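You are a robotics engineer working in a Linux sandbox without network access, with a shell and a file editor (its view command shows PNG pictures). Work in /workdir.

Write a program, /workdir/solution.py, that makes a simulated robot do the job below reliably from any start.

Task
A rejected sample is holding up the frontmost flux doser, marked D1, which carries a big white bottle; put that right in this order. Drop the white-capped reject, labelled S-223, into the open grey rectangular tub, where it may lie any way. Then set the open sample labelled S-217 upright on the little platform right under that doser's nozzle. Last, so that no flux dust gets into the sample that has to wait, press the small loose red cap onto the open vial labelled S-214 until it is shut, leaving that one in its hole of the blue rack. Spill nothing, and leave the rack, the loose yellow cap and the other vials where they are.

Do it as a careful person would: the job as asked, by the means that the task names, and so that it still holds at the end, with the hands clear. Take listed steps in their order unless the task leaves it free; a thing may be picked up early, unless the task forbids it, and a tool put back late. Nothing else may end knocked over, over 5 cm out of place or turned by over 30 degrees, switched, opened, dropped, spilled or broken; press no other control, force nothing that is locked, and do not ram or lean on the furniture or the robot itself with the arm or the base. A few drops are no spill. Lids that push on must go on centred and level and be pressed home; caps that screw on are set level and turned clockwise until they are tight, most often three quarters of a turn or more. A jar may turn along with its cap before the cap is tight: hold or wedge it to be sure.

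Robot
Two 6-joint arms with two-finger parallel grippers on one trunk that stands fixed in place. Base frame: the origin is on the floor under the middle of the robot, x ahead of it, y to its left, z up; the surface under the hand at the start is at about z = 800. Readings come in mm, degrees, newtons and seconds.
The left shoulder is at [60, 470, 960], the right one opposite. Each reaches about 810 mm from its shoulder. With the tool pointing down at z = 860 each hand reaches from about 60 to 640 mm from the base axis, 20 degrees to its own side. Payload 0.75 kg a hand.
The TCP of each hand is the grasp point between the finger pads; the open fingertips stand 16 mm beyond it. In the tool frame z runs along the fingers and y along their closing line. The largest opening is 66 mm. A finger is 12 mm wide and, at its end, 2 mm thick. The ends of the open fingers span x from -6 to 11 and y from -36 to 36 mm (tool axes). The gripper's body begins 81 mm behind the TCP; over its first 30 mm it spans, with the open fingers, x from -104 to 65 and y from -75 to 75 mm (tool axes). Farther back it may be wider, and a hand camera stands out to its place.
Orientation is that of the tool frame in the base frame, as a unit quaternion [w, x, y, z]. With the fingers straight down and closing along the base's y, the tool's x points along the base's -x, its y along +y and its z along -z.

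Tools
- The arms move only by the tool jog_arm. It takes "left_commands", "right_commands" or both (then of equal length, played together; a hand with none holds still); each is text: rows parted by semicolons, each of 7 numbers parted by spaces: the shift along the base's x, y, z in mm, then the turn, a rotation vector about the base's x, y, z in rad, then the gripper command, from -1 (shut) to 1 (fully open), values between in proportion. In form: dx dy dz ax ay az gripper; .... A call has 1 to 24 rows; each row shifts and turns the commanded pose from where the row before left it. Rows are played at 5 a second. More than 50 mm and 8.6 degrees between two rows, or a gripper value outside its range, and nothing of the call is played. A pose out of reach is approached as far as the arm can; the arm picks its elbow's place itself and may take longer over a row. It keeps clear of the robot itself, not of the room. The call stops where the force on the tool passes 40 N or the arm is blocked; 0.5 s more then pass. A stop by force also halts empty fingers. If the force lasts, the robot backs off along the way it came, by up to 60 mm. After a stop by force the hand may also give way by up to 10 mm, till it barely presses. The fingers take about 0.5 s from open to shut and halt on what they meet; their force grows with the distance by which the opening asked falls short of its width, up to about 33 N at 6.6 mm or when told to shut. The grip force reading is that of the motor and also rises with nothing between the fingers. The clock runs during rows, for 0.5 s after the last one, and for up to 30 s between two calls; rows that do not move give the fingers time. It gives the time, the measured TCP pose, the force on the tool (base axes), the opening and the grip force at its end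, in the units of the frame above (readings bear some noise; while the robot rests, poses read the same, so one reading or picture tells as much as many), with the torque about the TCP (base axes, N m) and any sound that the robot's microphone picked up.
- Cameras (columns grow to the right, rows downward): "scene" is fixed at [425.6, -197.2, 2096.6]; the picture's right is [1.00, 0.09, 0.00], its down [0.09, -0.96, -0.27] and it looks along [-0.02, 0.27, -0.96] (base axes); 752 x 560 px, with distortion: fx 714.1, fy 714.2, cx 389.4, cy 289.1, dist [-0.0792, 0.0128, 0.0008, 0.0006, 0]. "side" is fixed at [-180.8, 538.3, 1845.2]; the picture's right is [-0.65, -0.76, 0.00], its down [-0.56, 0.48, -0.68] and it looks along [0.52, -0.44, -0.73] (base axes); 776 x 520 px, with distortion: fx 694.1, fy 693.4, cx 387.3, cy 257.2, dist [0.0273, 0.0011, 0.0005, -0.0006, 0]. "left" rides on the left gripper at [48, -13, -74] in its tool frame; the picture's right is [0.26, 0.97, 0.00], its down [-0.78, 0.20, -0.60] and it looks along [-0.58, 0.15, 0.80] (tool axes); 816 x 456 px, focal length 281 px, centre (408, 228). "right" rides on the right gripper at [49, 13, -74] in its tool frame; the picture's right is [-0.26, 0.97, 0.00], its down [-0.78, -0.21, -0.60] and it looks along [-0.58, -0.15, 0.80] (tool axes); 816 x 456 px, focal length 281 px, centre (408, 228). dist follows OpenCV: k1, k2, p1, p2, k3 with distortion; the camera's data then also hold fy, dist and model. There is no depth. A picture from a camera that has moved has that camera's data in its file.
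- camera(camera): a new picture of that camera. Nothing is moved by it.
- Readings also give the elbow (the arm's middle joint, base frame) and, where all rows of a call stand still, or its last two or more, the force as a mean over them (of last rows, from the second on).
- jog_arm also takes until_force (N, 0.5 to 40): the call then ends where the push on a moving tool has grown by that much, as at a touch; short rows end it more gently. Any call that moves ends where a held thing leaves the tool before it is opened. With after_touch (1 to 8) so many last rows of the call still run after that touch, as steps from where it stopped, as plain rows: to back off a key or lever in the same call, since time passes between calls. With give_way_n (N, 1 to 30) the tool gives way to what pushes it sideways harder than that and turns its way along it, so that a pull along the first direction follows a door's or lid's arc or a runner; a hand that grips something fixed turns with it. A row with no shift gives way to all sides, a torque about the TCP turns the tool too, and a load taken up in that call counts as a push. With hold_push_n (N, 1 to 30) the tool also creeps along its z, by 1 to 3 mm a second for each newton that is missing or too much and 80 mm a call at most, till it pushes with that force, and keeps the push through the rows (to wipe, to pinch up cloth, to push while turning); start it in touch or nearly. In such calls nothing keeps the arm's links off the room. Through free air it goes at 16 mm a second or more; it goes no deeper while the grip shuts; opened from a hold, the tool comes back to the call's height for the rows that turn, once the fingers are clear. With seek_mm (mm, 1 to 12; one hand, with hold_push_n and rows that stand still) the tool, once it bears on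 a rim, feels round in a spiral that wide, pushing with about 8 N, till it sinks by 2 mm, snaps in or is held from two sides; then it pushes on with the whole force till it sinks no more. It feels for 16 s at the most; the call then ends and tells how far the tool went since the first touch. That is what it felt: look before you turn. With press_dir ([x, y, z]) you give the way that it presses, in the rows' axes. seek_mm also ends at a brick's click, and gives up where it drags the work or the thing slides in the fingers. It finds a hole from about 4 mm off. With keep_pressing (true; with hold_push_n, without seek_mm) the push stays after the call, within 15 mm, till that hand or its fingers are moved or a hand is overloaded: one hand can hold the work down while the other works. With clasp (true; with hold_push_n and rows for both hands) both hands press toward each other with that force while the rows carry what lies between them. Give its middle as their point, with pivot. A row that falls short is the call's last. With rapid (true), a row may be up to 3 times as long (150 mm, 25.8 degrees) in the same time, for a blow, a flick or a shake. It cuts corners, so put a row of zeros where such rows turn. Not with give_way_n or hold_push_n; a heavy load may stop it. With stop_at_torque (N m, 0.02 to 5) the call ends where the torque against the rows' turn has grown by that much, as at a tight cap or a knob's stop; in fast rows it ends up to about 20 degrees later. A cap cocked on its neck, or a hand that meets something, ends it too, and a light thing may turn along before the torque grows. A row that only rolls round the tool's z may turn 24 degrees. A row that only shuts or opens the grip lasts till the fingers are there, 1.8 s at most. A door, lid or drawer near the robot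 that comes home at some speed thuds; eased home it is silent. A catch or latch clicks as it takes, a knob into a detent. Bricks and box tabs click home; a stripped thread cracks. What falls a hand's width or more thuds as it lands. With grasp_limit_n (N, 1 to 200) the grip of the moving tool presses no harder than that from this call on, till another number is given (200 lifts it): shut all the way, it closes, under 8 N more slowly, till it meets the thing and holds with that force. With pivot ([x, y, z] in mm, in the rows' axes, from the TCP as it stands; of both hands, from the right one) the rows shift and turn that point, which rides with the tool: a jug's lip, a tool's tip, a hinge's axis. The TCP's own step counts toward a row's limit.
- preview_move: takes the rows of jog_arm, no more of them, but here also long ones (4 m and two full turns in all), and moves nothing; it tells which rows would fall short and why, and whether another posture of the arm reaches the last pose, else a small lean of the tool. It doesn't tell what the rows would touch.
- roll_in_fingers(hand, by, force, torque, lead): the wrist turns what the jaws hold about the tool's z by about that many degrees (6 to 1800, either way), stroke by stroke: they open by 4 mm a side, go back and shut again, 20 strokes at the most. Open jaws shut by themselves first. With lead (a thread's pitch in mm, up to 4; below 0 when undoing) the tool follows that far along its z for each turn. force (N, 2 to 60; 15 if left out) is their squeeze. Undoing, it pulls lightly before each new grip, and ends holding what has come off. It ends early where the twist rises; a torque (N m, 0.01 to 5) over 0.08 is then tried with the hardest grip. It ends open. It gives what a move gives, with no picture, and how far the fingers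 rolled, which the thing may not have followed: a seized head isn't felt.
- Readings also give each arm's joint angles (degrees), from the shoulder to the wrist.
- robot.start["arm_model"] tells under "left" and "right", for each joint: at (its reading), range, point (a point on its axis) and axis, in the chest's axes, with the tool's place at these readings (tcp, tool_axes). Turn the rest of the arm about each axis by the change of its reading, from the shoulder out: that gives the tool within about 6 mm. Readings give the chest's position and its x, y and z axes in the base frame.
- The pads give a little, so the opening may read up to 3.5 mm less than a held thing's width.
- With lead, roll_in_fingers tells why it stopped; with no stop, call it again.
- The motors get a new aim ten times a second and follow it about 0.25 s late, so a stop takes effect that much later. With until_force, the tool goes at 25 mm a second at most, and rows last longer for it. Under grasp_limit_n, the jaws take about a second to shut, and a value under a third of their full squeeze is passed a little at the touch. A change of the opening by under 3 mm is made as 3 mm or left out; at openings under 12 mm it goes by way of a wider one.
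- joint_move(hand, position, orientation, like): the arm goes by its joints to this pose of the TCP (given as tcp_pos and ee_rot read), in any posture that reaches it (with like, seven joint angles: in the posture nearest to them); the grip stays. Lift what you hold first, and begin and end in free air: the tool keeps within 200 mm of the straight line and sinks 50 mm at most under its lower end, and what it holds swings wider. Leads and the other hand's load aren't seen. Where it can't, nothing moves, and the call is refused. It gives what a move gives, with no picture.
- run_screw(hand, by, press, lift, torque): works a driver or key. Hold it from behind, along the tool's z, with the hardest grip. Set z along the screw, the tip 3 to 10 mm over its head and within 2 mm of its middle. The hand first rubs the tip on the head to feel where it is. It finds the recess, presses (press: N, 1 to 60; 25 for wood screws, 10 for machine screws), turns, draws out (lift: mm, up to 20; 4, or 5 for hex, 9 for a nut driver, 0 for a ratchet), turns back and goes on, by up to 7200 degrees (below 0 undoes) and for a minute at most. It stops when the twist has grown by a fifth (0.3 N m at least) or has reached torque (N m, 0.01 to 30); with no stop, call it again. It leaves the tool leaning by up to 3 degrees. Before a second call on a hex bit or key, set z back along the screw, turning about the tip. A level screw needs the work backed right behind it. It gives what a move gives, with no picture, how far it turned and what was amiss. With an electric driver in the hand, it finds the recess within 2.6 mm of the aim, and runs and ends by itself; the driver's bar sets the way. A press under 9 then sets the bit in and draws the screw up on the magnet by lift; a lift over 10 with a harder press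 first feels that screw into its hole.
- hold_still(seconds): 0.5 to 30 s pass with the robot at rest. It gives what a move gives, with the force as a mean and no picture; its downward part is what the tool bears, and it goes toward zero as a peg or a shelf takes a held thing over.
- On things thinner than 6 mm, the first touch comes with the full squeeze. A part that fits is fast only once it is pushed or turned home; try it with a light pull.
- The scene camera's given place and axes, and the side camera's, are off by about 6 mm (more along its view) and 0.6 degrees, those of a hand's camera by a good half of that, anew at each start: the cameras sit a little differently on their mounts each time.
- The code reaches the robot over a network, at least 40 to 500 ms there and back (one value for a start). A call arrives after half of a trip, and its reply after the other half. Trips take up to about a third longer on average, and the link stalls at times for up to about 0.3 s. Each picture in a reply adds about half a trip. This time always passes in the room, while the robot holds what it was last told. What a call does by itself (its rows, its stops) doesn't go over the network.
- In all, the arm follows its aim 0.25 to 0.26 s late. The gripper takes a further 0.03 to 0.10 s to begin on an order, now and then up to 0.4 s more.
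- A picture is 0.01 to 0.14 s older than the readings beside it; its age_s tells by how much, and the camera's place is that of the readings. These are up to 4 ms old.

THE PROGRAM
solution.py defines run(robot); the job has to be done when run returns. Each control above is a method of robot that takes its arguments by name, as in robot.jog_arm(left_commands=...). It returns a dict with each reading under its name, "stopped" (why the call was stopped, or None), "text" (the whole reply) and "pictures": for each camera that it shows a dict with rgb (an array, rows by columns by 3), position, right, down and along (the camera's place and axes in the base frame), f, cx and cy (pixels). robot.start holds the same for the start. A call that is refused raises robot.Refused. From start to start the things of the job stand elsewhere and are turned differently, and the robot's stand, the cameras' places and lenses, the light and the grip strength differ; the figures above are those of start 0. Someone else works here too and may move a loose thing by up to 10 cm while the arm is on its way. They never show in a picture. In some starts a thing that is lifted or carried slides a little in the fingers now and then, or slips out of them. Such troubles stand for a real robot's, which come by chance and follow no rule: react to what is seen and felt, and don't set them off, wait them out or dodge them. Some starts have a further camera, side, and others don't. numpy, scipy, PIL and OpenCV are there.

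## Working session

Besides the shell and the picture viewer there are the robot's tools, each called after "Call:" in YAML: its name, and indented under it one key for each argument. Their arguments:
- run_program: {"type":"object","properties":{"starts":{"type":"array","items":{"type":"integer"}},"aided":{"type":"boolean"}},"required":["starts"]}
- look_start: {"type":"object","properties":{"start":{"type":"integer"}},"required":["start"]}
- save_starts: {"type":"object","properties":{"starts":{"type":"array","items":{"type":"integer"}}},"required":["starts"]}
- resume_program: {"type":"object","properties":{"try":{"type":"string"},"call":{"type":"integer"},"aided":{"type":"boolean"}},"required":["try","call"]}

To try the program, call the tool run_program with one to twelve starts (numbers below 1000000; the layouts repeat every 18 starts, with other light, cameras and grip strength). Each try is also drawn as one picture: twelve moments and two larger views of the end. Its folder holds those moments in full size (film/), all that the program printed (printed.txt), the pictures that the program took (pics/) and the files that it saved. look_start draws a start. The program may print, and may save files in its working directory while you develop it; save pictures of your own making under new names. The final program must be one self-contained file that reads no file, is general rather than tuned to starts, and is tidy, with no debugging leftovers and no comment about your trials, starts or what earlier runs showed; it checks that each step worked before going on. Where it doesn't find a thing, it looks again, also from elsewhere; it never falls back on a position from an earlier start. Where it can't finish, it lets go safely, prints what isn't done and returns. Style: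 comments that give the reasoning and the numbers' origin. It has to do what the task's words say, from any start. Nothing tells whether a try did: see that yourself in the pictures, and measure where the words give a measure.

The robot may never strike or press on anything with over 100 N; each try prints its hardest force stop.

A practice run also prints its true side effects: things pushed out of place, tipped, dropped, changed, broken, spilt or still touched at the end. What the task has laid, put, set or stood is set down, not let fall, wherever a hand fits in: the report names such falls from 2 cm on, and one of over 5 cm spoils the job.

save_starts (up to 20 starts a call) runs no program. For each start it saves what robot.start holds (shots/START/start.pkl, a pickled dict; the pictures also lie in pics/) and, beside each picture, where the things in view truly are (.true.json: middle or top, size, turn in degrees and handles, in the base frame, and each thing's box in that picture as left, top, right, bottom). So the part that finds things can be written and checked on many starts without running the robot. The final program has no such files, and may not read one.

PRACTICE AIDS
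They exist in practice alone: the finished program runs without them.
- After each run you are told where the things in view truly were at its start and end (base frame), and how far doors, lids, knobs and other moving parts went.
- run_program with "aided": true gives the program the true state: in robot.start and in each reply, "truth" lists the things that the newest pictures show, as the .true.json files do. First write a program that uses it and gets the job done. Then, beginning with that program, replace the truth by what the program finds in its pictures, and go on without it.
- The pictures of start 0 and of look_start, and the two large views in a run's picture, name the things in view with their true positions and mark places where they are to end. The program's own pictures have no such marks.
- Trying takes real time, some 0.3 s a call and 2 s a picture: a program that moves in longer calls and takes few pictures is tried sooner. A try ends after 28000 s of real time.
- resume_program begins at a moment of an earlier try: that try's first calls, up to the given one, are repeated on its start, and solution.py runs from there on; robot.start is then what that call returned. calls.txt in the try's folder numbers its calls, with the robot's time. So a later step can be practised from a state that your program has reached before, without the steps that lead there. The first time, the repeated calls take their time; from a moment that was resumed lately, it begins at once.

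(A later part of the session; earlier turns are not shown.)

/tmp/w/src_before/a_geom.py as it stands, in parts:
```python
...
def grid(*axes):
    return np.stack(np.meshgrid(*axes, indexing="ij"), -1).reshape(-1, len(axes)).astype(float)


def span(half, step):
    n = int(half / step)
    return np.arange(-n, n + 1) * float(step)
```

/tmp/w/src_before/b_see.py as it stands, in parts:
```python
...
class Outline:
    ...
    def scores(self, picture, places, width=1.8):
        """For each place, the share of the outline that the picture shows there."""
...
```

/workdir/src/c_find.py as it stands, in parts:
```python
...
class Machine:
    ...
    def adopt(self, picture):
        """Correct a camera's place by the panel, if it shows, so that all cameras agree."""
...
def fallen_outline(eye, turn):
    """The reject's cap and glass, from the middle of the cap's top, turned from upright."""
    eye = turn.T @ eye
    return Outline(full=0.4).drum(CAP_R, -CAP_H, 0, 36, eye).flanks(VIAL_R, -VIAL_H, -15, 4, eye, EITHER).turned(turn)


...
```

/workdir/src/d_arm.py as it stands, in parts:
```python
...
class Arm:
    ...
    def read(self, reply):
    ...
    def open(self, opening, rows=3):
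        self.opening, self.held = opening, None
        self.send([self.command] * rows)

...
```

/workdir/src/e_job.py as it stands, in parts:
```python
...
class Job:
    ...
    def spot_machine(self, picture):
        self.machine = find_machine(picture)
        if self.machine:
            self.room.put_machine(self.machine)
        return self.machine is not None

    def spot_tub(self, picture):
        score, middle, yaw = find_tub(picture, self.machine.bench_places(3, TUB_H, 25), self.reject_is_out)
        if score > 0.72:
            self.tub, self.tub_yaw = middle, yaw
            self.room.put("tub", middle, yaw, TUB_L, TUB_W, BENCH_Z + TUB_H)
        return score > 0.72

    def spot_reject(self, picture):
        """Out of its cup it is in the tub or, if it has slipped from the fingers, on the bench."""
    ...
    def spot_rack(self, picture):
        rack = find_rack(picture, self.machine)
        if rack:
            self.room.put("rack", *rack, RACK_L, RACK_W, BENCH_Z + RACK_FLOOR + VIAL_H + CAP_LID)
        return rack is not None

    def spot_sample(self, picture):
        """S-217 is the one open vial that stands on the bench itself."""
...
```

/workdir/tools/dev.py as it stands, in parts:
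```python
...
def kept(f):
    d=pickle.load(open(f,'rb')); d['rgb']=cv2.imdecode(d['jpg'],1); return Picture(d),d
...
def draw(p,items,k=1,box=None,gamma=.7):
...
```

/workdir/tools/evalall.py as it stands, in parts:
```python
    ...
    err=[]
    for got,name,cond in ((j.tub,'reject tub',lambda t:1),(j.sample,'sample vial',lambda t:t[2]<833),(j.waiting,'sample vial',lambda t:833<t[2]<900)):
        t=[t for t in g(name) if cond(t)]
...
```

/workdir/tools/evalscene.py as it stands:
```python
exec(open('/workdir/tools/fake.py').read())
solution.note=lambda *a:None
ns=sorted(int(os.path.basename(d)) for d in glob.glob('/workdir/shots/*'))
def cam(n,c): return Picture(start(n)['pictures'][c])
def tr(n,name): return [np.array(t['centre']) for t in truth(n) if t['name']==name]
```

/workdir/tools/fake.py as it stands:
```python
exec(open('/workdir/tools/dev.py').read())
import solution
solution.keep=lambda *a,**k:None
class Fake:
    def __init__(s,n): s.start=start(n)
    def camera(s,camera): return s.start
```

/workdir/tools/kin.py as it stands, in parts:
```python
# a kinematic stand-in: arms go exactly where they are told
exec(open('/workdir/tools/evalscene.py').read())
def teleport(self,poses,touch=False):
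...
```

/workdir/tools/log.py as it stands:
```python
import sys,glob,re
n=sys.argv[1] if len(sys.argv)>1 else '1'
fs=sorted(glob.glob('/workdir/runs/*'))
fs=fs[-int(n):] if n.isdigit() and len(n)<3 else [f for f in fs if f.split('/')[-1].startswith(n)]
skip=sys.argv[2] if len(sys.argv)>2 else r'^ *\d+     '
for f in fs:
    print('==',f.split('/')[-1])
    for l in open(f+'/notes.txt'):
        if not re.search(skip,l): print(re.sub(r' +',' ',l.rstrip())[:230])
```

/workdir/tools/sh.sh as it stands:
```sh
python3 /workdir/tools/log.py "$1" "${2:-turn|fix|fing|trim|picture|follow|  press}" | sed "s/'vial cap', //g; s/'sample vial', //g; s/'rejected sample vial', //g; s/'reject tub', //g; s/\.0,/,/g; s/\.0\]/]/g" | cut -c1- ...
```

Call:
run_program:
  starts: [7215,9016,10813,12603,14409,16211]
  aided: true

```text
start 7215: the program ran to its end; ended at 314 s after 143 calls; force stops 0; side effects: none; picture: runs/032_start7215/film.png
truly, at the start (base frame, mm): rejected sample vial middle [706.0, 320.0, 1026.0], turned -90.0 degrees; reject tub middle [360.0, 1.0, 856.0], turned -179.0 degrees; sample vial middle [287.0, 85.0, 831.0], turned 75.0 degrees; first doser stand top [706.0, 320.0, 995.0], turned -90.0 degrees; sample vial middle [555.0, -172.0, 835.0], turned -90.0 degrees; front mixer cup middle [481.0, 433.0, 1206.0], turned to 0.0 degrees (shut 0.0, open 360.0); front mixer clamp middle [471.0, 434.0, 1268.0], turned to 0.0 degrees (shut 0.0, open 155.0); front clamp shoe middle [471.0, 453.0, 1273.0], slid to -0.0 (shut 0.0, open 4.0); vial cap middle [350.0, -300.0, 804.0], turned -90.0 degrees; jar lid middle [569.0, -475.0, 859.0], turned -90.0 degrees; jar lid middle [569.0, -390.0, 859.0], turned -90.0 degrees; reset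 switch middle [521.0, 278.0, 860.0], turned to 60.0 degrees (shut 0.0, open 60.0); limestone jar middle [569.0, -475.0, 831.0], turned -90.0 degrees; iron ore jar middle [569.0, -390.0, 831.0], turned -90.0 degrees; vial cap middle [555.0, -256.0, 865.0], turned -90.0 degrees; vial cap middle [706.0, 320.0, 1056.0], turned -90.0 degrees
truly, at the end (base frame, mm): rejected sample vial middle [363.0, -1.0, 837.0], turned 159.0 degrees; reject tub middle [360.0, 1.0, 856.0], turned -179.0 degrees; sample vial middle [706.0, 321.0, 1026.0], turned -170.0 degrees; first doser stand top [706.0, 320.0, 995.0], turned -90.0 degrees; sample vial middle [555.0, -172.0, 835.0], turned -90.0 degrees; front mixer cup middle [481.0, 433.0, 1206.0], turned to 0.0 degrees (shut 0.0, open 360.0); front clamp shoe middle [471.0, 453.0, 1273.0], slid to -0.0 (shut 0.0, open 4.0); front mixer clamp middle [471.0, 434.0, 1268.0], turned to 0.0 degrees (shut 0.0, open 155.0); vial cap middle [350.0, -300.0, 804.0], turned -90.0 degrees; jar lid middle [569.0, -475.0, 859.0], turned -90.0 degrees
truly, parts that move: front mixer cup turns from 0 (shut) to 360 (open) degrees: 0 at the start, 0 to 0 on the way, 0 at the end; front mixer clamp turns from 0 (shut) to 155 (open) degrees: 0 at the start, 0 to 0 on the way, 0 at the end; front clamp shoe slides from 0 (shut) to 4 (open) mm: -0 at the start, -0 to -0 on the way, -0 at the end; reset switch turns from 0 (shut) to 60 (open) degrees: 60 at the start, 60 to 60 on the way, 60 at the end; main switch turns from 0 (shut) to 90 (open) degrees: 90 at the start, 90 to 90 on the way, 90 at the end; extraction switch turns from 0 (shut) to 60 (open) degrees: 60 at the start, 60 to 60 on the way, 60 at the end; doser dial turns from 0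 (shut) to 135 (open) degrees: 0 at the start, 0 to 0 on the way, 0 at the end; grams dial turns from 0 (shut) to 100 (open) degrees: 0 at the start, 0 to 0 on the way, 0 at the end
Done.

start 9016: the program ran to its end; ended at 56 s after 27 calls; force stops 0; side effects: none; picture: runs/032_start9016/film.png
truly, at the start (base frame, mm): rejected sample vial middle [756.0, 320.0, 1026.0], turned -90.0 degrees; reject tub middle [458.0, 22.0, 856.0], turned 104.0 degrees; sample vial middle [331.0, 57.0, 831.0], turned -24.0 degrees; first doser stand top [756.0, 320.0, 995.0], turned -90.0 degrees; sample vial middle [512.0, -172.0, 835.0], turned -90.0 degrees; front mixer cup middle [532.0, 433.0, 1206.0], turned to 0.0 degrees (shut 0.0, open 360.0); front mixer clamp middle [521.0, 434.0, 1268.0], turned to 0.0 degrees (shut 0.0, open 155.0); jar lid middle [526.0, -475.0, 859.0], turned -90.0 degrees; jar lid middle [526.0, -390.0, 859.0], turned -90.0 degrees; limestone jar middle [526.0, -475.0, 831.0], turned -90.0 degrees; vial cap middle [400.0, -300.0, 804.0], turned -90.0 degrees; iron ore jar middle [526.0, -390.0, 831.0], turned -90.0 degrees; vial cap middle [512.0, -256.0, 865.0], turned -90.0 degrees; dosed sample vial middle [512.0, -256.0, 835.0], turned -90.0 degrees; reset switch middle [571.0, 278.0, 860.0], turned to 60.0 degrees (shut 0.0, open 60.0)
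truly, at the end (base frame, mm): rejected sample vial middle [708.0, 310.0, 831.0], turned -90.0 degrees; reject tub middle [458.0, 22.0, 856.0], turned 104.0 degrees; sample vial middle [331.0, 57.0, 831.0], turned -24.0 degrees; first doser stand top [756.0, 320.0, 995.0], turned -90.0 degrees; sample vial middle [512.0, -172.0, 835.0], turned -90.0 degrees; front mixer cup middle [532.0, 433.0, 1206.0], turned to 0.0 degrees (shut 0.0, open 360.0); front mixer clamp middle [521.0, 434.0, 1268.0], turned to 0.0 degrees (shut 0.0, open 155.0); jar lid middle [526.0, -475.0, 859.0], turned -90.0 degrees; jar lid middle [526.0, -390.0, 859.0], turned -90.0 degrees; limestone jar middle [526.0, -475.0, 831.0], turned -90.0 degrees; vial cap middle [400.0, -300.0, 804.0], turned -90.0 degrees
truly, parts that move: front mixer cup turns from 0 (shut) to 360 (open) degrees: 0 at the start, 0 to 0 on the way, 0 at the end; front mixer clamp turns from 0 (shut) to 155 (open) degrees: 0 at the start, 0 to 0 on the way, 0 at the end; reset switch turns from 0 (shut) to 60 (open) degrees: 60 at the start, 60 to 60 on the way, 60 at the end; main switch turns from 0 (shut) to 90 (open) degrees: 90 at the start, 90 to 90 on the way, 90 at the end; extraction switch turns from 0 (shut) to 60 (open) degrees: 60 at the start, 60 to 60 on the way, 60 at the end; doser dial turns from 0 (shut) to 135 (open) degrees: 0 at the start, 0 to 0 on the way, 0 at the end; grams dial turns from 0 (shut) to 100 (open) degrees: 0 at the start, 0 to 0 on the way, 0 at the end; dose button slides from 0 (shut) to 4 (open) mm: -0 at the start, -0 to -0 on the way, -0 at the end
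Stopped: there is no room to take S-223 from the bench. Not done: drop S-223 into the tub; set S-217 under D1's nozzle; shut S-214 with the red cap.

start 10813: the program ran to its end; ended at 90 s after 28 calls; force stops 0; side effects: none; picture: runs/032_start10813/film.png
truly, at the start (base frame, mm): rejected sample vial middle [706.0, 220.0, 1026.0], turned -90.0 degrees; reject tub middle [356.0, -14.0, 856.0], turned -173.0 degrees; sample vial middle [419.0, 105.0, 831.0], turned -120.0 degrees; first doser stand top [706.0, 220.0, 995.0], turned -90.0 degrees; sample vial middle [557.0, -272.0, 835.0], turned -90.0 degrees; front mixer cup middle [481.0, 333.0, 1206.0], turned to 0.0 degrees (shut 0.0, open 360.0); front clamp shoe middle [471.0, 353.0, 1273.0], slid to -0.0 (shut 0.0, open 4.0); front mixer clamp middle [471.0, 334.0, 1268.0], turned to 0.0 degrees (shut 0.0, open 155.0); vial cap middle [350.0, -400.0, 804.0], turned -90.0 degrees; jar lid middle [571.0, -490.0, 859.0], turned -90.0 degrees; vial cap middle [557.0, -356.0, 865.0], turned -90.0 degrees; jar lid middle [571.0, -575.0, 859.0], turned -90.0 degrees; iron ore jar middle [571.0, -490.0, 831.0], turned -90.0 degrees; dosed sample vial middle [557.0, -356.0, 835.0], turned -90.0 degrees; limestone jar middle [571.0, -575.0, 831.0], turned -90.0 degrees
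truly, at the end (base frame, mm): rejected sample vial middle [706.0, 220.0, 1026.0], turned -90.0 degrees; reject tub middle [356.0, -14.0, 856.0], turned -173.0 degrees; sample vial middle [419.0, 105.0, 831.0], turned -120.0 degrees; first doser stand top [706.0, 220.0, 995.0], turned -90.0 degrees; sample vial middle [557.0, -272.0, 835.0], turned -90.0 degrees; front clamp shoe middle [471.0, 353.0, 1273.0], slid to -0.0 (shut 0.0, open 4.0); front mixer cup middle [481.0, 333.0, 1206.0], turned to 0.0 degrees (shut 0.0, open 360.0); front mixer clamp middle [471.0, 334.0, 1268.0], turned to 0.0 degrees (shut 0.0, open 155.0); vial cap middle [350.0, -400.0, 804.0], turned -90.0 degrees; jar lid middle [571.0, -490.0, 859.0], turned -90.0 degrees
truly, parts that move: front mixer cup turns from 0 (shut) to 360 (open) degrees: 0 at the start, 0 to 0 on the way, 0 at the end; front clamp shoe slides from 0 (shut) to 4 (open) mm: -0 at the start, -0 to -0 on the way, -0 at the end; front mixer clamp turns from 0 (shut) to 155 (open) degrees: 0 at the start, 0 to 0 on the way, 0 at the end; reset switch turns from 0 (shut) to 60 (open) degrees: 60 at the start, 60 to 60 on the way, 60 at the end; main switch turns from 0 (shut) to 90 (open) degrees: 90 at the start, 90 to 90 on the way, 90 at the end; extraction switch turns from 0 (shut) to 60 (open) degrees: 60 at the start, 60 to 60 on the way, 60 at the end; doser dial turns from 0 (shut) to 135 (open) degrees: 0 at the start, 0 to 0 on the way, 0 at the end; grams dial turns from 0 (shut) to 100 (open) degrees: 0 at the start, 0 to 0 on the way, 0 at the end
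Stopped: there is no room to take S-223 from the bench. Not done: drop S-223 into the tub; set S-217 under D1's nozzle; shut S-214 with the red cap.

start 12603: the program ran to its end; ended at 72 s after 34 calls; force stops 0; side effects: none; picture: runs/032_start12603/film.png
truly, at the start (base frame, mm): rejected sample vial middle [706.0, 220.0, 1026.0], turned -90.0 degrees; reject tub middle [350.0, -71.0, 856.0], turned -57.0 degrees; sample vial middle [401.0, 72.0, 831.0], turned -36.0 degrees; first doser stand top [706.0, 220.0, 995.0], turned -90.0 degrees; sample vial middle [546.0, -272.0, 835.0], turned -90.0 degrees; front mixer cup middle [481.0, 333.0, 1206.0], turned to 0.0 degrees (shut 0.0, open 360.0); front mixer clamp middle [471.0, 334.0, 1268.0], turned to 0.0 degrees (shut 0.0, open 155.0); vial cap middle [350.0, -400.0, 804.0], turned -90.0 degrees; jar lid middle [560.0, -490.0, 859.0], turned -90.0 degrees; vial cap middle [546.0, -356.0, 865.0], turned -90.0 degrees; jar lid middle [560.0, -575.0, 859.0], turned -90.0 degrees; iron ore jar middle [560.0, -490.0, 831.0], turned -90.0 degrees; dosed sample vial middle [546.0, -356.0, 835.0], turned -90.0 degrees; limestone jar middle [560.0, -575.0, 831.0], turned -90.0 degrees; small vial rack middle [567.0, -335.0, 821.0], turned -90.0 degrees
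truly, at the end (base frame, mm): rejected sample vial middle [588.0, 194.0, 816.0], turned -41.0 degrees; reject tub middle [350.0, -71.0, 856.0], turned -57.0 degrees; sample vial middle [401.0, 72.0, 831.0], turned -36.0 degrees; first doser stand top [706.0, 220.0, 995.0], turned -90.0 degrees; sample vial middle [546.0, -272.0, 835.0], turned -90.0 degrees; front mixer cup middle [481.0, 333.0, 1206.0], turned to 0.0 degrees (shut 0.0, open 360.0); front mixer clamp middle [471.0, 334.0, 1268.0], turned to 0.0 degrees (shut 0.0, open 155.0); vial cap middle [350.0, -400.0, 804.0], turned -90.0 degrees; jar lid middle [560.0, -490.0, 859.0], turned -90.0 degrees; jar lid middle [560.0, -575.0, 859.0], turned -90.0 degrees
truly, parts that move: front mixer cup turns from 0 (shut) to 360 (open) degrees: 0 at the start, 0 to 0 on the way, 0 at the end; front mixer clamp turns from 0 (shut) to 155 (open) degrees: 0 at the start, 0 to 0 on the way, 0 at the end; reset switch turns from 0 (shut) to 60 (open) degrees: 60 at the start, 60 to 60 on the way, 60 at the end; extraction switch turns from 0 (shut) to 60 (open) degrees: 60 at the start, 60 to 60 on the way, 60 at the end; main switch turns from 0 (shut) to 90 (open) degrees: 90 at the start, 90 to 90 on the way, 90 at the end; doser dial turns from 0 (shut) to 135 (open) degrees: 0 at the start, 0 to 0 on the way, 0 at the end; grams dial turns from 0 (shut) to 100 (open) degrees: 0 at the start, 0 to 0 on the way, 0 at the end; dose button slides from 0 (shut) to 4 (open) mm: -0 at the start, -0 to -0 on the way, -0 at the end
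Stopped: there is no room to take S-223 from the bench. Not done: drop S-223 into the tub; set S-217 under D1's nozzle; shut S-214 with the red cap.

start 14409: the program ran to its end; ended at 477 s after 210 calls; force stops 0; side effects: none; picture: runs/032_start14409/film.png
truly, at the start (base frame, mm): rejected sample vial middle [706.0, 320.0, 1026.0], turned -90.0 degrees; reject tub middle [381.0, 31.0, 856.0], turned 42.0 degrees; sample vial middle [294.0, 177.0, 831.0], turned -43.0 degrees; first doser stand top [706.0, 320.0, 995.0], turned -90.0 degrees; sample vial middle [423.0, -172.0, 835.0], turned -90.0 degrees; front mixer cup middle [481.0, 433.0, 1206.0], turned to 0.0 degrees (shut 0.0, open 360.0); front mixer clamp middle [471.0, 434.0, 1268.0], turned to 0.0 degrees (shut 0.0, open 155.0); front clamp shoe middle [471.0, 453.0, 1273.0], slid to -0.0 (shut 0.0, open 4.0); jar lid middle [437.0, -475.0, 859.0], turned -90.0 degrees; jar lid middle [437.0, -390.0, 859.0], turned -90.0 degrees; limestone jar middle [437.0, -475.0, 831.0], turned -90.0 degrees; iron ore jar middle [437.0, -390.0, 831.0], turned -90.0 degrees; vial cap middle [423.0, -256.0, 865.0], turned -90.0 degrees; vial cap middle [350.0, -300.0, 804.0], turned -90.0 degrees; dosed sample vial middle [423.0, -256.0, 835.0], turned -90.0 degrees; sample spoon middle [472.0, -565.0, 807.0], turned 0.0 degrees
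truly, at the end (base frame, mm): rejected sample vial middle [382.0, 32.0, 821.0], turned -86.0 degrees; reject tub middle [381.0, 31.0, 856.0], turned 42.0 degrees; sample vial middle [707.0, 320.0, 1026.0], turned 92.0 degrees; first doser stand top [706.0, 320.0, 995.0], turned -90.0 degrees; sample vial middle [421.0, -171.0, 835.0], turned -92.0 degrees; front mixer cup middle [481.0, 433.0, 1206.0], turned to 0.0 degrees (shut 0.0, open 360.0); front clamp shoe middle [471.0, 453.0, 1273.0], slid to -0.0 (shut 0.0, open 4.0); front mixer clamp middle [471.0, 434.0, 1268.0], turned to 0.0 degrees (shut 0.0, open 155.0); jar lid middle [437.0, -475.0, 859.0], turned -90.0 degrees; jar lid middle [437.0, -390.0, 859.0], turned -90.0 degrees; limestone jar middle [437.0, -475.0, 831.0], turned -90.0 degrees; iron ore jar middle [437.0, -390.0, 831.0], turned -90.0 degrees; sponge middle [452.0, -650.0, 816.0]; vial cap middle [350.0, -300.0, 804.0], turned -90.0 degrees; sample spoon middle [472.0, -565.0, 807.0], turned 0.0 degrees; vial cap middle [423.0, -256.0, 865.0], turned -90.0 degrees
truly, parts that move: front mixer cup turns from 0 (shut) to 360 (open) degrees: 0 at the start, 0 to 0 on the way, 0 at the end; front mixer clamp turns from 0 (shut) to 155 (open) degrees: 0 at the start, 0 to 0 on the way, 0 at the end; front clamp shoe slides from 0 (shut) to 4 (open) mm: -0 at the start, -0 to -0 on the way, -0 at the end; main switch turns from 0 (shut) to 90 (open) degrees: 90 at the start, 90 to 90 on the way, 90 at the end; reset switch turns from 0 (shut) to 60 (open) degrees: 60 at the start, 60 to 60 on the way, 60 at the end; extraction switch turns from 0 (shut) to 60 (open) degrees: 60 at the start, 60 to 60 on the way, 60 at the end; doser dial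 turns from 0 (shut) to 135 (open) degrees: 0 at the start, 0 to 0 on the way, 0 at the end; grams dial turns from 0 (shut) to 100 (open) degrees: 0 at the start, 0 to 0 on the way, 0 at the end
Done.

start 16211: the program ran to its end; ended at 55 s after 27 calls; force stops 0; side effects: none; picture: runs/032_start16211/film.png
truly, at the start (base frame, mm): rejected sample vial middle [706.0, 370.0, 1026.0], turned -90.0 degrees; reject tub middle [447.0, 64.0, 856.0], turned 91.0 degrees; sample vial middle [374.0, 229.0, 831.0], turned 14.0 degrees; first doser stand top [706.0, 370.0, 995.0], turned -90.0 degrees; sample vial middle [435.0, -122.0, 835.0], turned -90.0 degrees; front clamp shoe middle [471.0, 503.0, 1273.0], slid to -0.0 (shut 0.0, open 4.0); front mixer clamp middle [471.0, 484.0, 1268.0], turned to 0.0 degrees (shut 0.0, open 155.0); front mixer cup middle [481.0, 483.0, 1206.0], turned to 0.0 degrees (shut 0.0, open 360.0); jar lid middle [449.0, -425.0, 859.0], turned -90.0 degrees; jar lid middle [449.0, -340.0, 859.0], turned -90.0 degrees; limestone jar middle [449.0, -425.0, 831.0], turned -90.0 degrees; iron ore jar middle [449.0, -340.0, 831.0], turned -90.0 degrees; sponge middle [464.0, -600.0, 816.0]; sample spoon middle [484.0, -515.0, 807.0], turned 0.0 degrees; vial cap middle [435.0, -206.0, 865.0], turned -90.0 degrees; vial cap middle [350.0, -250.0, 804.0], turned -90.0 degrees
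truly, at the end (base frame, mm): rejected sample vial middle [422.0, 174.0, 816.0], turned -50.0 degrees; reject tub middle [447.0, 64.0, 856.0], turned 91.0 degrees; sample vial middle [374.0, 229.0, 831.0], turned 14.0 degrees; first doser stand top [706.0, 370.0, 995.0], turned -90.0 degrees; sample vial middle [435.0, -122.0, 835.0], turned -90.0 degrees; front mixer cup middle [481.0, 483.0, 1206.0], turned to 0.0 degrees (shut 0.0, open 360.0); front mixer clamp middle [471.0, 484.0, 1268.0], turned to 0.0 degrees (shut 0.0, open 155.0); front clamp shoe middle [471.0, 503.0, 1273.0], slid to -0.0 (shut 0.0, open 4.0); jar lid middle [449.0, -425.0, 859.0], turned -90.0 degrees; limestone jar middle [449.0, -425.0, 831.0], turned -90.0 degrees; jar lid middle [449.0, -340.0, 859.0], turned -90.0 degrees; sponge middle [464.0, -600.0, 816.0]; iron ore jar middle [449.0, -340.0, 831.0], turned -90.0 degrees; reset switch middle [521.0, 328.0, 860.0], turned to 60.0 degrees (shut 0.0, open 60.0); sample spoon middle [484.0, -515.0, 807.0], turned 0.0 degrees
truly, parts that move: front clamp shoe slides from 0 (shut) to 4 (open) mm: -0 at the start, -0 to -0 on the way, -0 at the end; front mixer clamp turns from 0 (shut) to 155 (open) degrees: 0 at the start, 0 to 0 on the way, 0 at the end; front mixer cup turns from 0 (shut) to 360 (open) degrees: 0 at the start, 0 to 0 on the way, 0 at the end; reset switch turns from 0 (shut) to 60 (open) degrees: 60 at the start, 60 to 60 on the way, 60 at the end; main switch turns from 0 (shut) to 90 (open) degrees: 90 at the start, 90 to 90 on the way, 90 at the end; extraction switch turns from 0 (shut) to 60 (open) degrees: 60 at the start, 60 to 60 on the way, 60 at the end; doser dial turns from 0 (shut) to 135 (open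) degrees: 0 at the start, 0 to 0 on the way, 0 at the end; grams dial turns from 0 (shut) to 100 (open) degrees: 0 at the start, 0 to 0 on the way, 0 at the end
Stopped: there is no room to take S-223 from the bench. Not done: drop S-223 into the tub; set S-217 under D1's nozzle; shut S-214 with the red cap.
```

```bash
cd /workdir && cat runs/032_start10813/notes.txt | grep -v "fing\|turn" | cut -c1-200 | head -40; for s in 9016 12603 16211; do grep "fallen" runs/032_start$s/notes.txt | cut -c1-150; done; grep "AGAIN\|fallen\|PROBE" runs/032_start14409/notes.txt runs/032_start7215/notes.txt | cut -c1-170
```

```text
  0 cwd /workdir/runs/032_start10813
  5     follow left [ 230.  520. 1150.    0.   90.] err [0.7 0.7 0.8] F [10.1  0.6  7.1] gap 65.90
  7     follow right [ 230. -520. 1150.    0.   90.] err [1.  0.2 0.8] F [ 9.8 -1.2  7. ] gap 65.90
  7   picture 1 fixed_view
  7 survey: missing [] tub [363.8 -14.8 912. ] 6.50 sample [428.1 102.5 862. ] cap [ 359.4 -169.4  807.8] waiting [ 563.  -273.1  866. ]
 21     follow left [ 598.9  162.8 1055.    24.4   25. ] err [-0.1 -0.7 -5.3] F [-14.4  15.   -2.7] gap 65.90
 21   picture 2 new
 21   sight D1 0.95 [-8.1 12.   0.9] reach 57
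 21     fix [-8.1 12.   0.9] errors [ -0.2   0.1   0.    4.   -0.2   1.6   8.3 -10.7   0.    0.1  -0.1   0.1]
 21 doser plan 24.71 [ 713.4  215.5 1035.    14.4   25. ]
 25     follow left [ 665.   203.1 1035.    14.4   25. ] err [-1.6 -1.6  2.1] F [ 19.2 -16.1  -0.1] gap 65.90
 25   picture 3 new
 25   sight D1 0.87 [-1.1  2.6 -0.5] reach 11
 25     fix [-1.1  2.6 -0.5] errors [ -0.4   0.1  -0.1   4.    0.    1.5  10.7 -11.3  -0.2   0.1   0.    0.1]
 25   in cup 0.88 [-6.4 -3.  -1.7]
 25 AGAIN S-223 does not stand under the nozzle 65.90 65.90
 44     follow left [ 230.  520. 1150.    0.   90.] err [-1.7 -0.9 -0.2] F [ -4.8  -3.5 -10.9] gap 65.90
 44   picture 4 fixed_view
 44 survey: missing [] tub [363.8 -13.8 912. ] 7.00 sample [428.1 103.  862. ] cap [ 359.5 -169.5  807.8] waiting [ 563.2 -273.   866. ]
 44   picture 5 fixed_view
 44 fallen None
 44 survey: missing ['S-223'] tub [363.8 -14.8 912. ] 7.00 sample [428.1 102.5 862. ] cap [ 359.4 -169.6  807.8] waiting [ 563.  -272.9  866. ]
 44   picture 6 fixed_view
 44 fallen None
 44 survey: missing ['S-223'] tub [364.8 -14.8 912. ] 7.00 sample [428.1 102.5 862. ] cap [ 359.4 -169.6  807.8] waiting [ 563.  -272.9  866. ]
 59     follow left [ 240.  280. 1070.  -15.   80.] err [0.8 0.9 1.2] F [-5.1  7.9 -6.8] gap 65.90
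 59   picture 7 look_for
 59 fallen None
 59 survey: missing ['S-223'] tub [364.8 -14.8 912. ] 7.00 sample [428.1 102.5 862. ] cap [ 359.4 -169.6  807.8] waiting [ 563.  -272.9  866. ]
 65     follow left [ 240.   90. 1070.  -15.   80.] err [ 0.5 -0.6 -1.6] F [-4.3 15.  -8.8] gap 65.90
 65   picture 8 look_for
 65 fallen None
 65 survey: missing ['S-223'] tub [364.8 -14.8 912. ] 7.00 sample [428.1 102.5 862. ] cap [ 359.4 -169.6  807.8] waiting [ 563.  -272.9  866. ]
 71     follow left [ 330.  170. 1070.  -15.   95.] err [ 1.3  0.7 -0.8] F [-11.9  10.   -9.9] gap 65.90
 71   picture 9 look_for
 71 fallen None
 71 survey: missing ['S-223'] tub [364.8 -14.8 912. ] 7.00 sample [428.1 102.5 862. ] cap [ 359.4 -169.6  807.8] waiting [ 563.  -272.9  866. ]
 78     follow left [ 230.  520. 1150.    0.   90.] err [ 0.2  0.1 -0.4] F [-1.6 -3.4 -9.9] gap 65.90
 83     follow right [ 240. -280. 1070.   15.   80.] err [-0.5  0.2 -0.2] F [-3.9 -5.7 -3.6] gap 65.90
 83   picture 10 look_for
 54 fallen (array([699.5, 302.1, 864.6]), array([0., 0., 1.]))
 54 fallen plan -19.99 [699.5 302.1 839.6 -20.   45. ]
 50 fallen None
 50 fallen None
 66 fallen (array([605.7, 222.2, 818.3]), array([0.8, 0.6, 0.1]))
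 72 fallen plan -33.63 [578.2 199.2 818.   52.   75. ]
 52 fallen (array([383.6, 165.6, 818.3]), array([-0.5, -0.9,  0.1]))
 52 fallen plan 3.68 [ 401.5  196.7  818.  -120.    90. ]
runs/032_start14409/notes.txt: 35 PROBE at [ 476.8  156.5 1030.1  -32.6   59.3]
runs/032_start14409/notes.txt: 35 PROBE slip S-223
runs/032_start14409/notes.txt: 42 AGAIN S-223 is not in the fingers 50.90 65.90
runs/032_start14409/notes.txt: 46 fallen (array([342.5, 197. , 818.3]), array([-1. ,  0.2,  0.1]))
runs/032_start14409/notes.txt: 46 fallen plan 25.20 [377.9 190.7 818.  -22.   90. ]
runs/032_start14409/notes.txt: 60   picture 8 take_fallen
runs/032_start14409/notes.txt: 60   fallen shifts [array([ 2.7, -0.6,  0. ])]
runs/032_start14409/notes.txt: 72 AGAIN S-223 has fallen beside the tub 27.00 65.90
runs/032_start14409/notes.txt: 87 AGAIN the tub is not seen under the hand 27.00 65.90
runs/032_start14409/notes.txt:214 PROBE slip the red cap
runs/032_start14409/notes.txt:219 AGAIN the red cap is not in the fingers 50.20 57.20
runs/032_start14409/notes.txt:332 AGAIN the cap lies askew 50.20 35.90
runs/032_start14409/notes.txt:382 AGAIN the cap lies askew 50.20 35.90
runs/032_start14409/notes.txt:426 AGAIN the cap lies askew 50.20 35.90
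runs/032_start7215/notes.txt: 37 PROBE slip S-223
runs/032_start7215/notes.txt: 43 AGAIN S-223 is not in the fingers 50.70 66.00
runs/032_start7215/notes.txt:148 PROBE slide
runs/032_start7215/notes.txt:217 PROBE slip the red cap
runs/032_start7215/notes.txt:223 AGAIN the red cap is not in the fingers 49.60 56.90
```

```bash
cd /workdir && grep -h "in cup" runs/02[6-9]_*/notes.txt runs/03*/notes.txt | awk '{$1="";print}' | sort -k3,3n | awk '{printf "%s | ", $0} NR%5==0{print ""}' | sed 's/ in cup//g' | cut -c1-200 | head -40; echo; tools/sh.sh 032_start14409 | sed -n '/PROBE slip the red/,$p' | cut -c1-170 | head -70
```

```text
 0.30 [21.6 0.3 6. ] |  0.31 [-0.6 7.4 -1.5] |  0.32 [-10. 3.3 -4.3] |  0.32 [20.2 -0.9 6.4] |  0.33 [ 0.3 -1.5 -6.7] | 
 0.33 [-8.3 3.2 -3.6] |  0.33 [17.9 -1.1 3.6] |  0.36 [-14. 0. -6.4] |  0.37 [ -4.4 -11.6 -4.3] |  0.38 [33.9 2.9 10.2] | 
 0.40 [ -5.4 -12.7 -3.3] |  0.40 [ 7.6 -8.3 1.9] |  0.43 [ 1.4 13.6 0.4] |  0.47 [-1.1 -8.5 0.1] |  0.50 [ 8.6 -7.2 -6.5] | 
 0.57 [2.4 2.5 0.5] |  0.78 [0.7 1.2 0.4] |  0.79 [ 0. -0.7 0.1] |  0.80 [-1.4 -1.3 -0. ] |  0.81 [-1. -1.8 -0.2] | 
 0.82 [-0.3 0.6 0.2] |  0.82 [-0.4 0. 0.1] |  0.82 [-0.9 -0.1 0. ] |  0.82 [-0.9 -1.4 -0.2] |  0.82 [-2.9 0.1 -0. ] | 
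 0.82 [-4.6 -1.9 -1.3] |  0.83 [ 0.6 0.3 -0.1] |  0.83 [-0.3 1.2 0.1] |  0.83 [-0.3 1.5 0. ] |  0.84 [-0.5 0.9 0.1] | 
 0.84 [-1.1 0.6 0.1] |  0.84 [1. 0.4 0.2] |  0.85 [ 0.6 1.2 -0.1] |  0.85 [-0.2 -0.3 -0. ] |  0.85 [-0.3 -2.1 -0. ] | 
 0.85 [-0.3 0.6 0.1] |  0.85 [-1.8 0.3 -0.1] |  0.86 [-1.4 1.2 0. ] |  0.87 [-1.6 0.7 -0.1] |  0.87 [-3.2 -1.7 -0.2] | 
 0.88 [-0.4 0.7 -0. ] |  0.88 [-6.4 -3. -1.7] |  0.92 [-5.7 -3.1 -1.8] |  0.93 [-3.2 -1.7 -0.8] |  0.93 [-4.1 -1.8 -1.2] | 
 0.94 [-2. -0.9 -0.5] |  0.94 [-2.2 -1. -0.5] |  0.94 [-2.4 -1.4 -0.7] |  0.94 [-2.4 -1.5 -0.7] |  0.94 [-2.7 -1.3 -0.8] | 
 0.94 [-4.2 -0. -0.1] |  0.94 [-5.5 -3.2 -1.9] |  0.96 [0. 0.3 0.1] |  0.97 [-1.3 -0.6 -0.3] |  0.97 [-1.3 -0.6 -0.4] | 
 0.97 [-2.2 -1. -0.6] |  0.97 [-2.4 -1.4 -0.7] |  0.97 [-2.7 -1.4 -0.7] |  0.97 [-2.7 -1.5 -1. ] |  0.97 [-2.9 -0.4 -0.6] | 
 0.97 [-3.5 -1.8 -1.2] |  0.97 [-3.5 -1.9 -1.1] |  0.97 [-4.9 -2.8 -1.6] |  0.97 [-5.6 -2.2 -1.9] |  0.97 [0.6 0. 0.1] | 
 0.99 [-1.8 -0.8 -0.5] |  0.99 [-1.8 -0.9 -0.4] |  0.99 [-2.1 -0.8 -0.5] |  1.00 [-0.9 -0.4 -0.1] |  1.00 [-1. -0.4 -0.3] | 
 1.00 [-1.5 -0.6 -0.5] |  1.00 [-1.8 -0.6 -0.5] |  1.00 [-1.8 -0.9 -0.5] |  1.00 [-2. -1. -0.5] |  1.00 [-2. -1.1 -0.7] | 
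 1.00 [-2.2 -1.1 -0.7] |  1.00 [-2.2 -1.2 -0.6] |  1.00 [-2.3 -1.1 -0.8] |  1.00 [-2.5 -1.1 -0.8] |  1.00 [-2.6 -1.3 -0.9] | 
 1.00 [-3. -1.6 -0.9] | 

214 PROBE slip the red cap
226 survey: missing [] tub [388.3 37.2 912. ] 43.00 sample [303.3 184.4 862. ] cap [358. -57.2 807.8] waiting [ 428.7 -165.7 866. ]
229 rack plan 60.37 [ 426.7 -167.6 877.4 44.2 65. ]
235 sight the rack 1.00 [2.6 2.6 1.3] reach 31
235 cap plan 25.78 [355.6 -58.4 818.4 25. 65. ]
239 sight the red cap 1.00 [-3.4 -2.3 -0.1] reach 16
242 sight the red cap 1.00 [ 0.7 -0.3 -0.5] reach 8
258 OUTLIER [-0. -1.1 -0.2]
258 sight the red cap 1.00 [ 0.9 -0. -0.7] reach 7
262 cap in hand [ 2.4 0. 12. ] F [ 0.6 3.4 -0.1]
265 rack plan 57.70 [ 426.6 -167.7 877.4 44.2 64.5]
268 sight S-214 0.97 [1.7 2. 1.3] reach 16
271 sight S-214 0.77 [-0.5 -0.3 0.6] reach 7
271 gauge 0.83 top [ 0.2 0. -0.4] lean 1.58
271 held [ 2.4 0. 11.9] 63.99
271 cap gauge ([423, -172, 896], 1)
288 settled ([421, -173, 877], 1) ([423, -172, 835], 0)
290 down [2.9 2.3 1.8] ([425, -170, 873], 1) ([423, -172, 835], 0)
299 settled ([420, -174, 877], 1) ([423, -172, 835], 0)
301 down [-2.9 -0.7 -1.1] ([419, -173, 870], 1) ([423, -172, 835], 1)
318 settled ([422, -174, 877], 1) ([423, -172, 835], 0)
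320 down [-0.2 -1.2 -0.7] ([422, -173, 870], 1) ([423, -172, 835], 0)
324 cap lies 0.77 [-2.9 -2.4 5. ] ([422, -174, 868], 9)
332 AGAIN the cap lies askew 50.20 35.90
340 survey: missing [] tub [388.3 37.2 912. ] 43.00 sample [303.3 184.4 862. ] cap [358. -57.2 807.8] waiting [ 428.1 -165.7 866. ]
340 rack plan 60.05 [ 426. -167.8 877.4 44.2 64.1]
348 sight S-214 0.96 [0.6 0.1 0.1] reach 7
350 sight S-214 0.77 [-0.2 -0.1 -0.3] reach 7
350 gauge 0.94 top [-0.8 -0.3 -2.7] lean -9.40
350 held [ 0.6 -0.4 7.6] 73.50
350 cap gauge ([421, -173, 898], 10)
368 settled ([421, -172, 878], 1) ([423, -172, 835], 0)
370 down [-1. 0.1 -0.4] ([420, -172, 872], 1) ([423, -172, 835], 0)
374 cap lies 0.71 [-3.4 -0.7 4.2] ([420, -172, 868], 9)
382 AGAIN the cap lies askew 50.20 35.90
390 survey: missing [] tub [388.3 37.2 912. ] 43.00 sample [303.3 184.4 862. ] cap [358. -57.2 807.8] waiting [ 427.7 -166.2 866. ]
390 rack plan 59.03 [ 427.5 -166.4 877.6 44.2 73.6]
398 sight S-214 1.00 [-0.5 0.4 -0.1] reach 9
401 sight S-214 0.76 [-0.1 -0.4 0.5] reach 7
401 gauge 0.63 top [-1.7 -0.8 -4.3] lean -3.94
401 gauge 0.68 top [-2.7 -1.6 -2.5] lean -5.88
401 cap gauge ([422, -173, 901], 6)
412 settled ([421, -173, 884], 6) ([422, -172, 835], 0)
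414 down [-1. 0.4 -0.3] ([420, -173, 877], 6) ([422, -172, 835], 0)
418 cap lies 0.81 [-2.8 -0.5 3.9] ([420, -172, 868], 9)
426 AGAIN the cap lies askew 50.20 35.90
434 survey: missing [] tub [388.3 37.2 912. ] 43.00 sample [303.3 184.4 862. ] cap [358. -57.2 807.8] waiting [ 426.7 -165.7 866. ]
434 rack plan 59.58 [ 426.6 -165.9 877.6 44.2 73.6]
442 sight S-214 1.00 [ 0.3 0.2 -0.2] reach 7
444 sight S-214 0.69 [-0.2 -0. 0.1] reach 7
444 gauge 0.68 top [-0.4 0.4 -5.8] lean -2.55
444 gauge 0.75 top [-1.7 -0.6 -2.6] lean -3.14
444 held [ 0.9 -0.5 6.9] 74.53
444 cap gauge ([420, -172, 899], 5)
448 settled ([421, -172, 878], 5) ([421, -172, 835], 0)
450 down [ 0.3 -0.4 0. ] ([420, -172, 872], 5) ([421, -172, 835], 0)
454 cap lies 0.88 [-0.1 -0.1 -0.1] ([421, -172, 866], 0)
464 !! heard: snap
469 cap lies 0.83 [ 0.6 0.9 -1.1] ([421, -171, 865], 0)
```

```bash
cd /workdir && for r in runs/02[4-9]_* runs/03*; do n=$(grep -c "askew" $r/notes.txt); s=$(grep -c "heard: snap" $r/notes.txt); d=$(grep -c " down \[" $r/notes.txt); echo -n "${r#runs/}:$n/$s/$d "; done; echo; grep -h " down \[" runs/02[6-9]_*/notes.txt runs/03*/notes.txt | sed "s/'vial cap', //g; s/'sample vial', //g; s/\.0,/,/g; s/\.0\]/]/g" | grep "(" | cut -c1-90 | head -50
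```

```text
027_start101:0/1/2 027_start11230:0/1/1 027_start13445:0/0/0 027_start15660:0/1/1 027_start17875:0/1/2 027_start31090:0/1/1 027_start43301:0/1/1 027_start5503:0/1/1 027_start55516:0/1/1 027_start67731:0/1/1 027_start7718:1/1/2 027_start9105:0/1/1 029_start13445:0/1/1 029_start40014:0/1/1 029_start41348:0/1/2 029_start42015:0/1/1 029_start43349:0/1/1 029_start44016:0/1/1 029_start45350:0/1/1 029_start46017:0/1/1 029_start48018:0/1/1 030_start10813:0/0/0 030_start1804:0/1/1 030_start3610:0/1/1 030_start5414:0/1/1 030_start7215:0/0/0 030_start9016:0/0/0 031_start10813:0/0/0 031_start12603:2/1/12 031_start14409:0/0/1 031_start16211:0/1/3 031_start7215:0/0/0 031_start9016:0/0/0 032_start10813:0/0/0 032_start12603:0/0/0 032_start14409:3/1/6 032_start16211:0/0/0 032_start7215:0/1/1 032_start9016:0/0/0 
204  down [-0.2 -0.6  1.1] ([471, -273, 872], 1) ([471, -272, 835], 0)
225  down [-0.5  1.  -1. ] ([500, -139, 870], 1) ([501, -139, 835], 0)
184  down [1.  0.8 2.8] ([470, -22, 874], 0) ([470, -22, 835], 0)
202  down [-0.8 -0.3  0.6] ([469, -23, 872], 0) ([470, -22, 835], 0)
178  down [-0.3  0.6 -0. ] ([545, -271, 872], 1) ([546, -272, 835], 0)
162  down [0.2 0.3 0.2] ([413, -172, 871], 1) ([413, -172, 835], 0)
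174  down [-0.7  0.5 -1.1] ([429, -171, 870], 1) ([430, -172, 835], 0)
175  down [-0.3 -0.6 -0.4] ([471, -173, 870], 1) ([471, -172, 835], 0)
184  down [ 0.5  0.  -0.7] ([422, -172, 871], 1) ([423, -172, 835], 0)
165  down [-0.6 -0.3  0.4] ([418, -173, 871], 1) ([419, -172, 835], 0)
278  down [-0.3  0.6 -0.2] ([472, -222, 871], 1) ([473, -222, 835], 0)
294  down [0.3 0.5 0.7] ([480, -122, 872], 0) ([480, -122, 835], 0)
334  down [ 0.2 -0.3 -0.5] ([431, -272, 870], 0) ([431, -272, 835], 0)
476  down [4.2 2.9 1.7] ([552, -268, 871], 1) ([546, -272, 835], 0)
495  down [ 3.3 -0.1  0.1] ([551, -271, 870], 1) ([546, -272, 835], 0)
513  down [ 0.3 -0.5  3.3] ([548, -272, 873], 1) ([546, -272, 835], 0)
531  down [-1.3  0.4  0.8] ([546, -270, 871], 1) ([546, -272, 835], 0)
549  down [ 1.1  1.3 -0.2] ([549, -270, 870], 1) ([546, -272, 835], 0)
597  down [ 5.5 -2.7  3.6] ([551, -275, 875], 4) ([546, -272, 835], 0)
615  down [ 1.7 -2.1  0.9] ([548, -275, 873], 4) ([546, -272, 835], 0)
633  down [-1.2  3.   0.4] ([545, -269, 872], 4) ([546, -271, 835], 0)
651  down [-0.6 -1.5 -0.5] ([545, -274, 871], 4) ([545, -271, 835], 0)
665  down [-0.8 -1.3 -1. ] ([545, -274, 870], 4) ([545, -271, 835], 0)
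708  down [0.8 0.3 0.3] ([544, -273, 874], 7) ([546, -272, 835], 0)
403  down [-1.7  0.8 -0.4] ([432, -121, 871], 1) ([435, -122, 835], 0)
410  down [ 1.5 -0.8  1.3] ([435, -123, 873], 1) ([435, -122, 835], 0)
418  down [ 0.1  0.4 -0.6] ([434, -122, 871], 1) ([435, -122, 835], 0)
290  down [2.9 2.3 1.8] ([425, -170, 873], 1) ([423, -172, 835], 0)
301  down [-2.9 -0.7 -1.1] ([419, -173, 870], 1) ([423, -172, 835], 1)
320  down [-0.2 -1.2 -0.7] ([422, -173, 870], 1) ([423, -172, 835], 0)
370  down [-1.   0.1 -0.4] ([420, -172, 872], 1) ([423, -172, 835], 0)
414  down [-1.   0.4 -0.3] ([420, -173, 877], 6) ([422, -172, 835], 0)
450  down [ 0.3 -0.4  0. ] ([420, -172, 872], 5) ([421, -172, 835], 0)
285  down [-0.2  0.5  0.7] ([555, -171, 871], 1) ([555, -172, 835], 0)
```

```bash
cd /tmp/w && grep "fallen" /workdir/runs/032_start10813/notes.txt | tail -2 | cut -c1-150; cat > t12.py <<'EOF'
exec(open('/workdir/tools/evalscene.py').read())
import re
F=sorted(glob.glob('/workdir/runs/032_start10813/k*'))
p,d=kept(F[9]); j=Job(Fake(0)); j.first_view=kept(F[0])[0]; j.spot_machine(j.first_view); j.machine.adopt(p); j.spot_tub(j.first_view); j.spot_rack(j.first_view); j.spot_sample(j.first_view); j.reject_is_out=True
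print(j.spot_reject(p), j.fallen)
top,turn=j.fallen
print([fallen_outline(q.pos-top,turn).scores(q,top+grid(span(21,1.5),span(21,1.5),[0])).max() for q in (p,j.first_view)])
cv2.imwrite('/workdir/view/a.png',draw(p,[top+fallen_outline(p.pos-top,turn).points],1.5))
EOF
python3 t12.py
```

```text
 83 fallen (array([ 672.9, -292.3,  864.6]), array([0., 0., 1.]))
 90 fallen plan -63.68 [ 670.3 -289.2  839.6  -50.    35. ]
True (array([ 672.8, -292.3,  864.6]), array([[1., 0., 0.],
       [0., 1., 0.],
       [0., 0., 1.]]))
[np.float32(0.870573), np.float32(0.5300898)]
```

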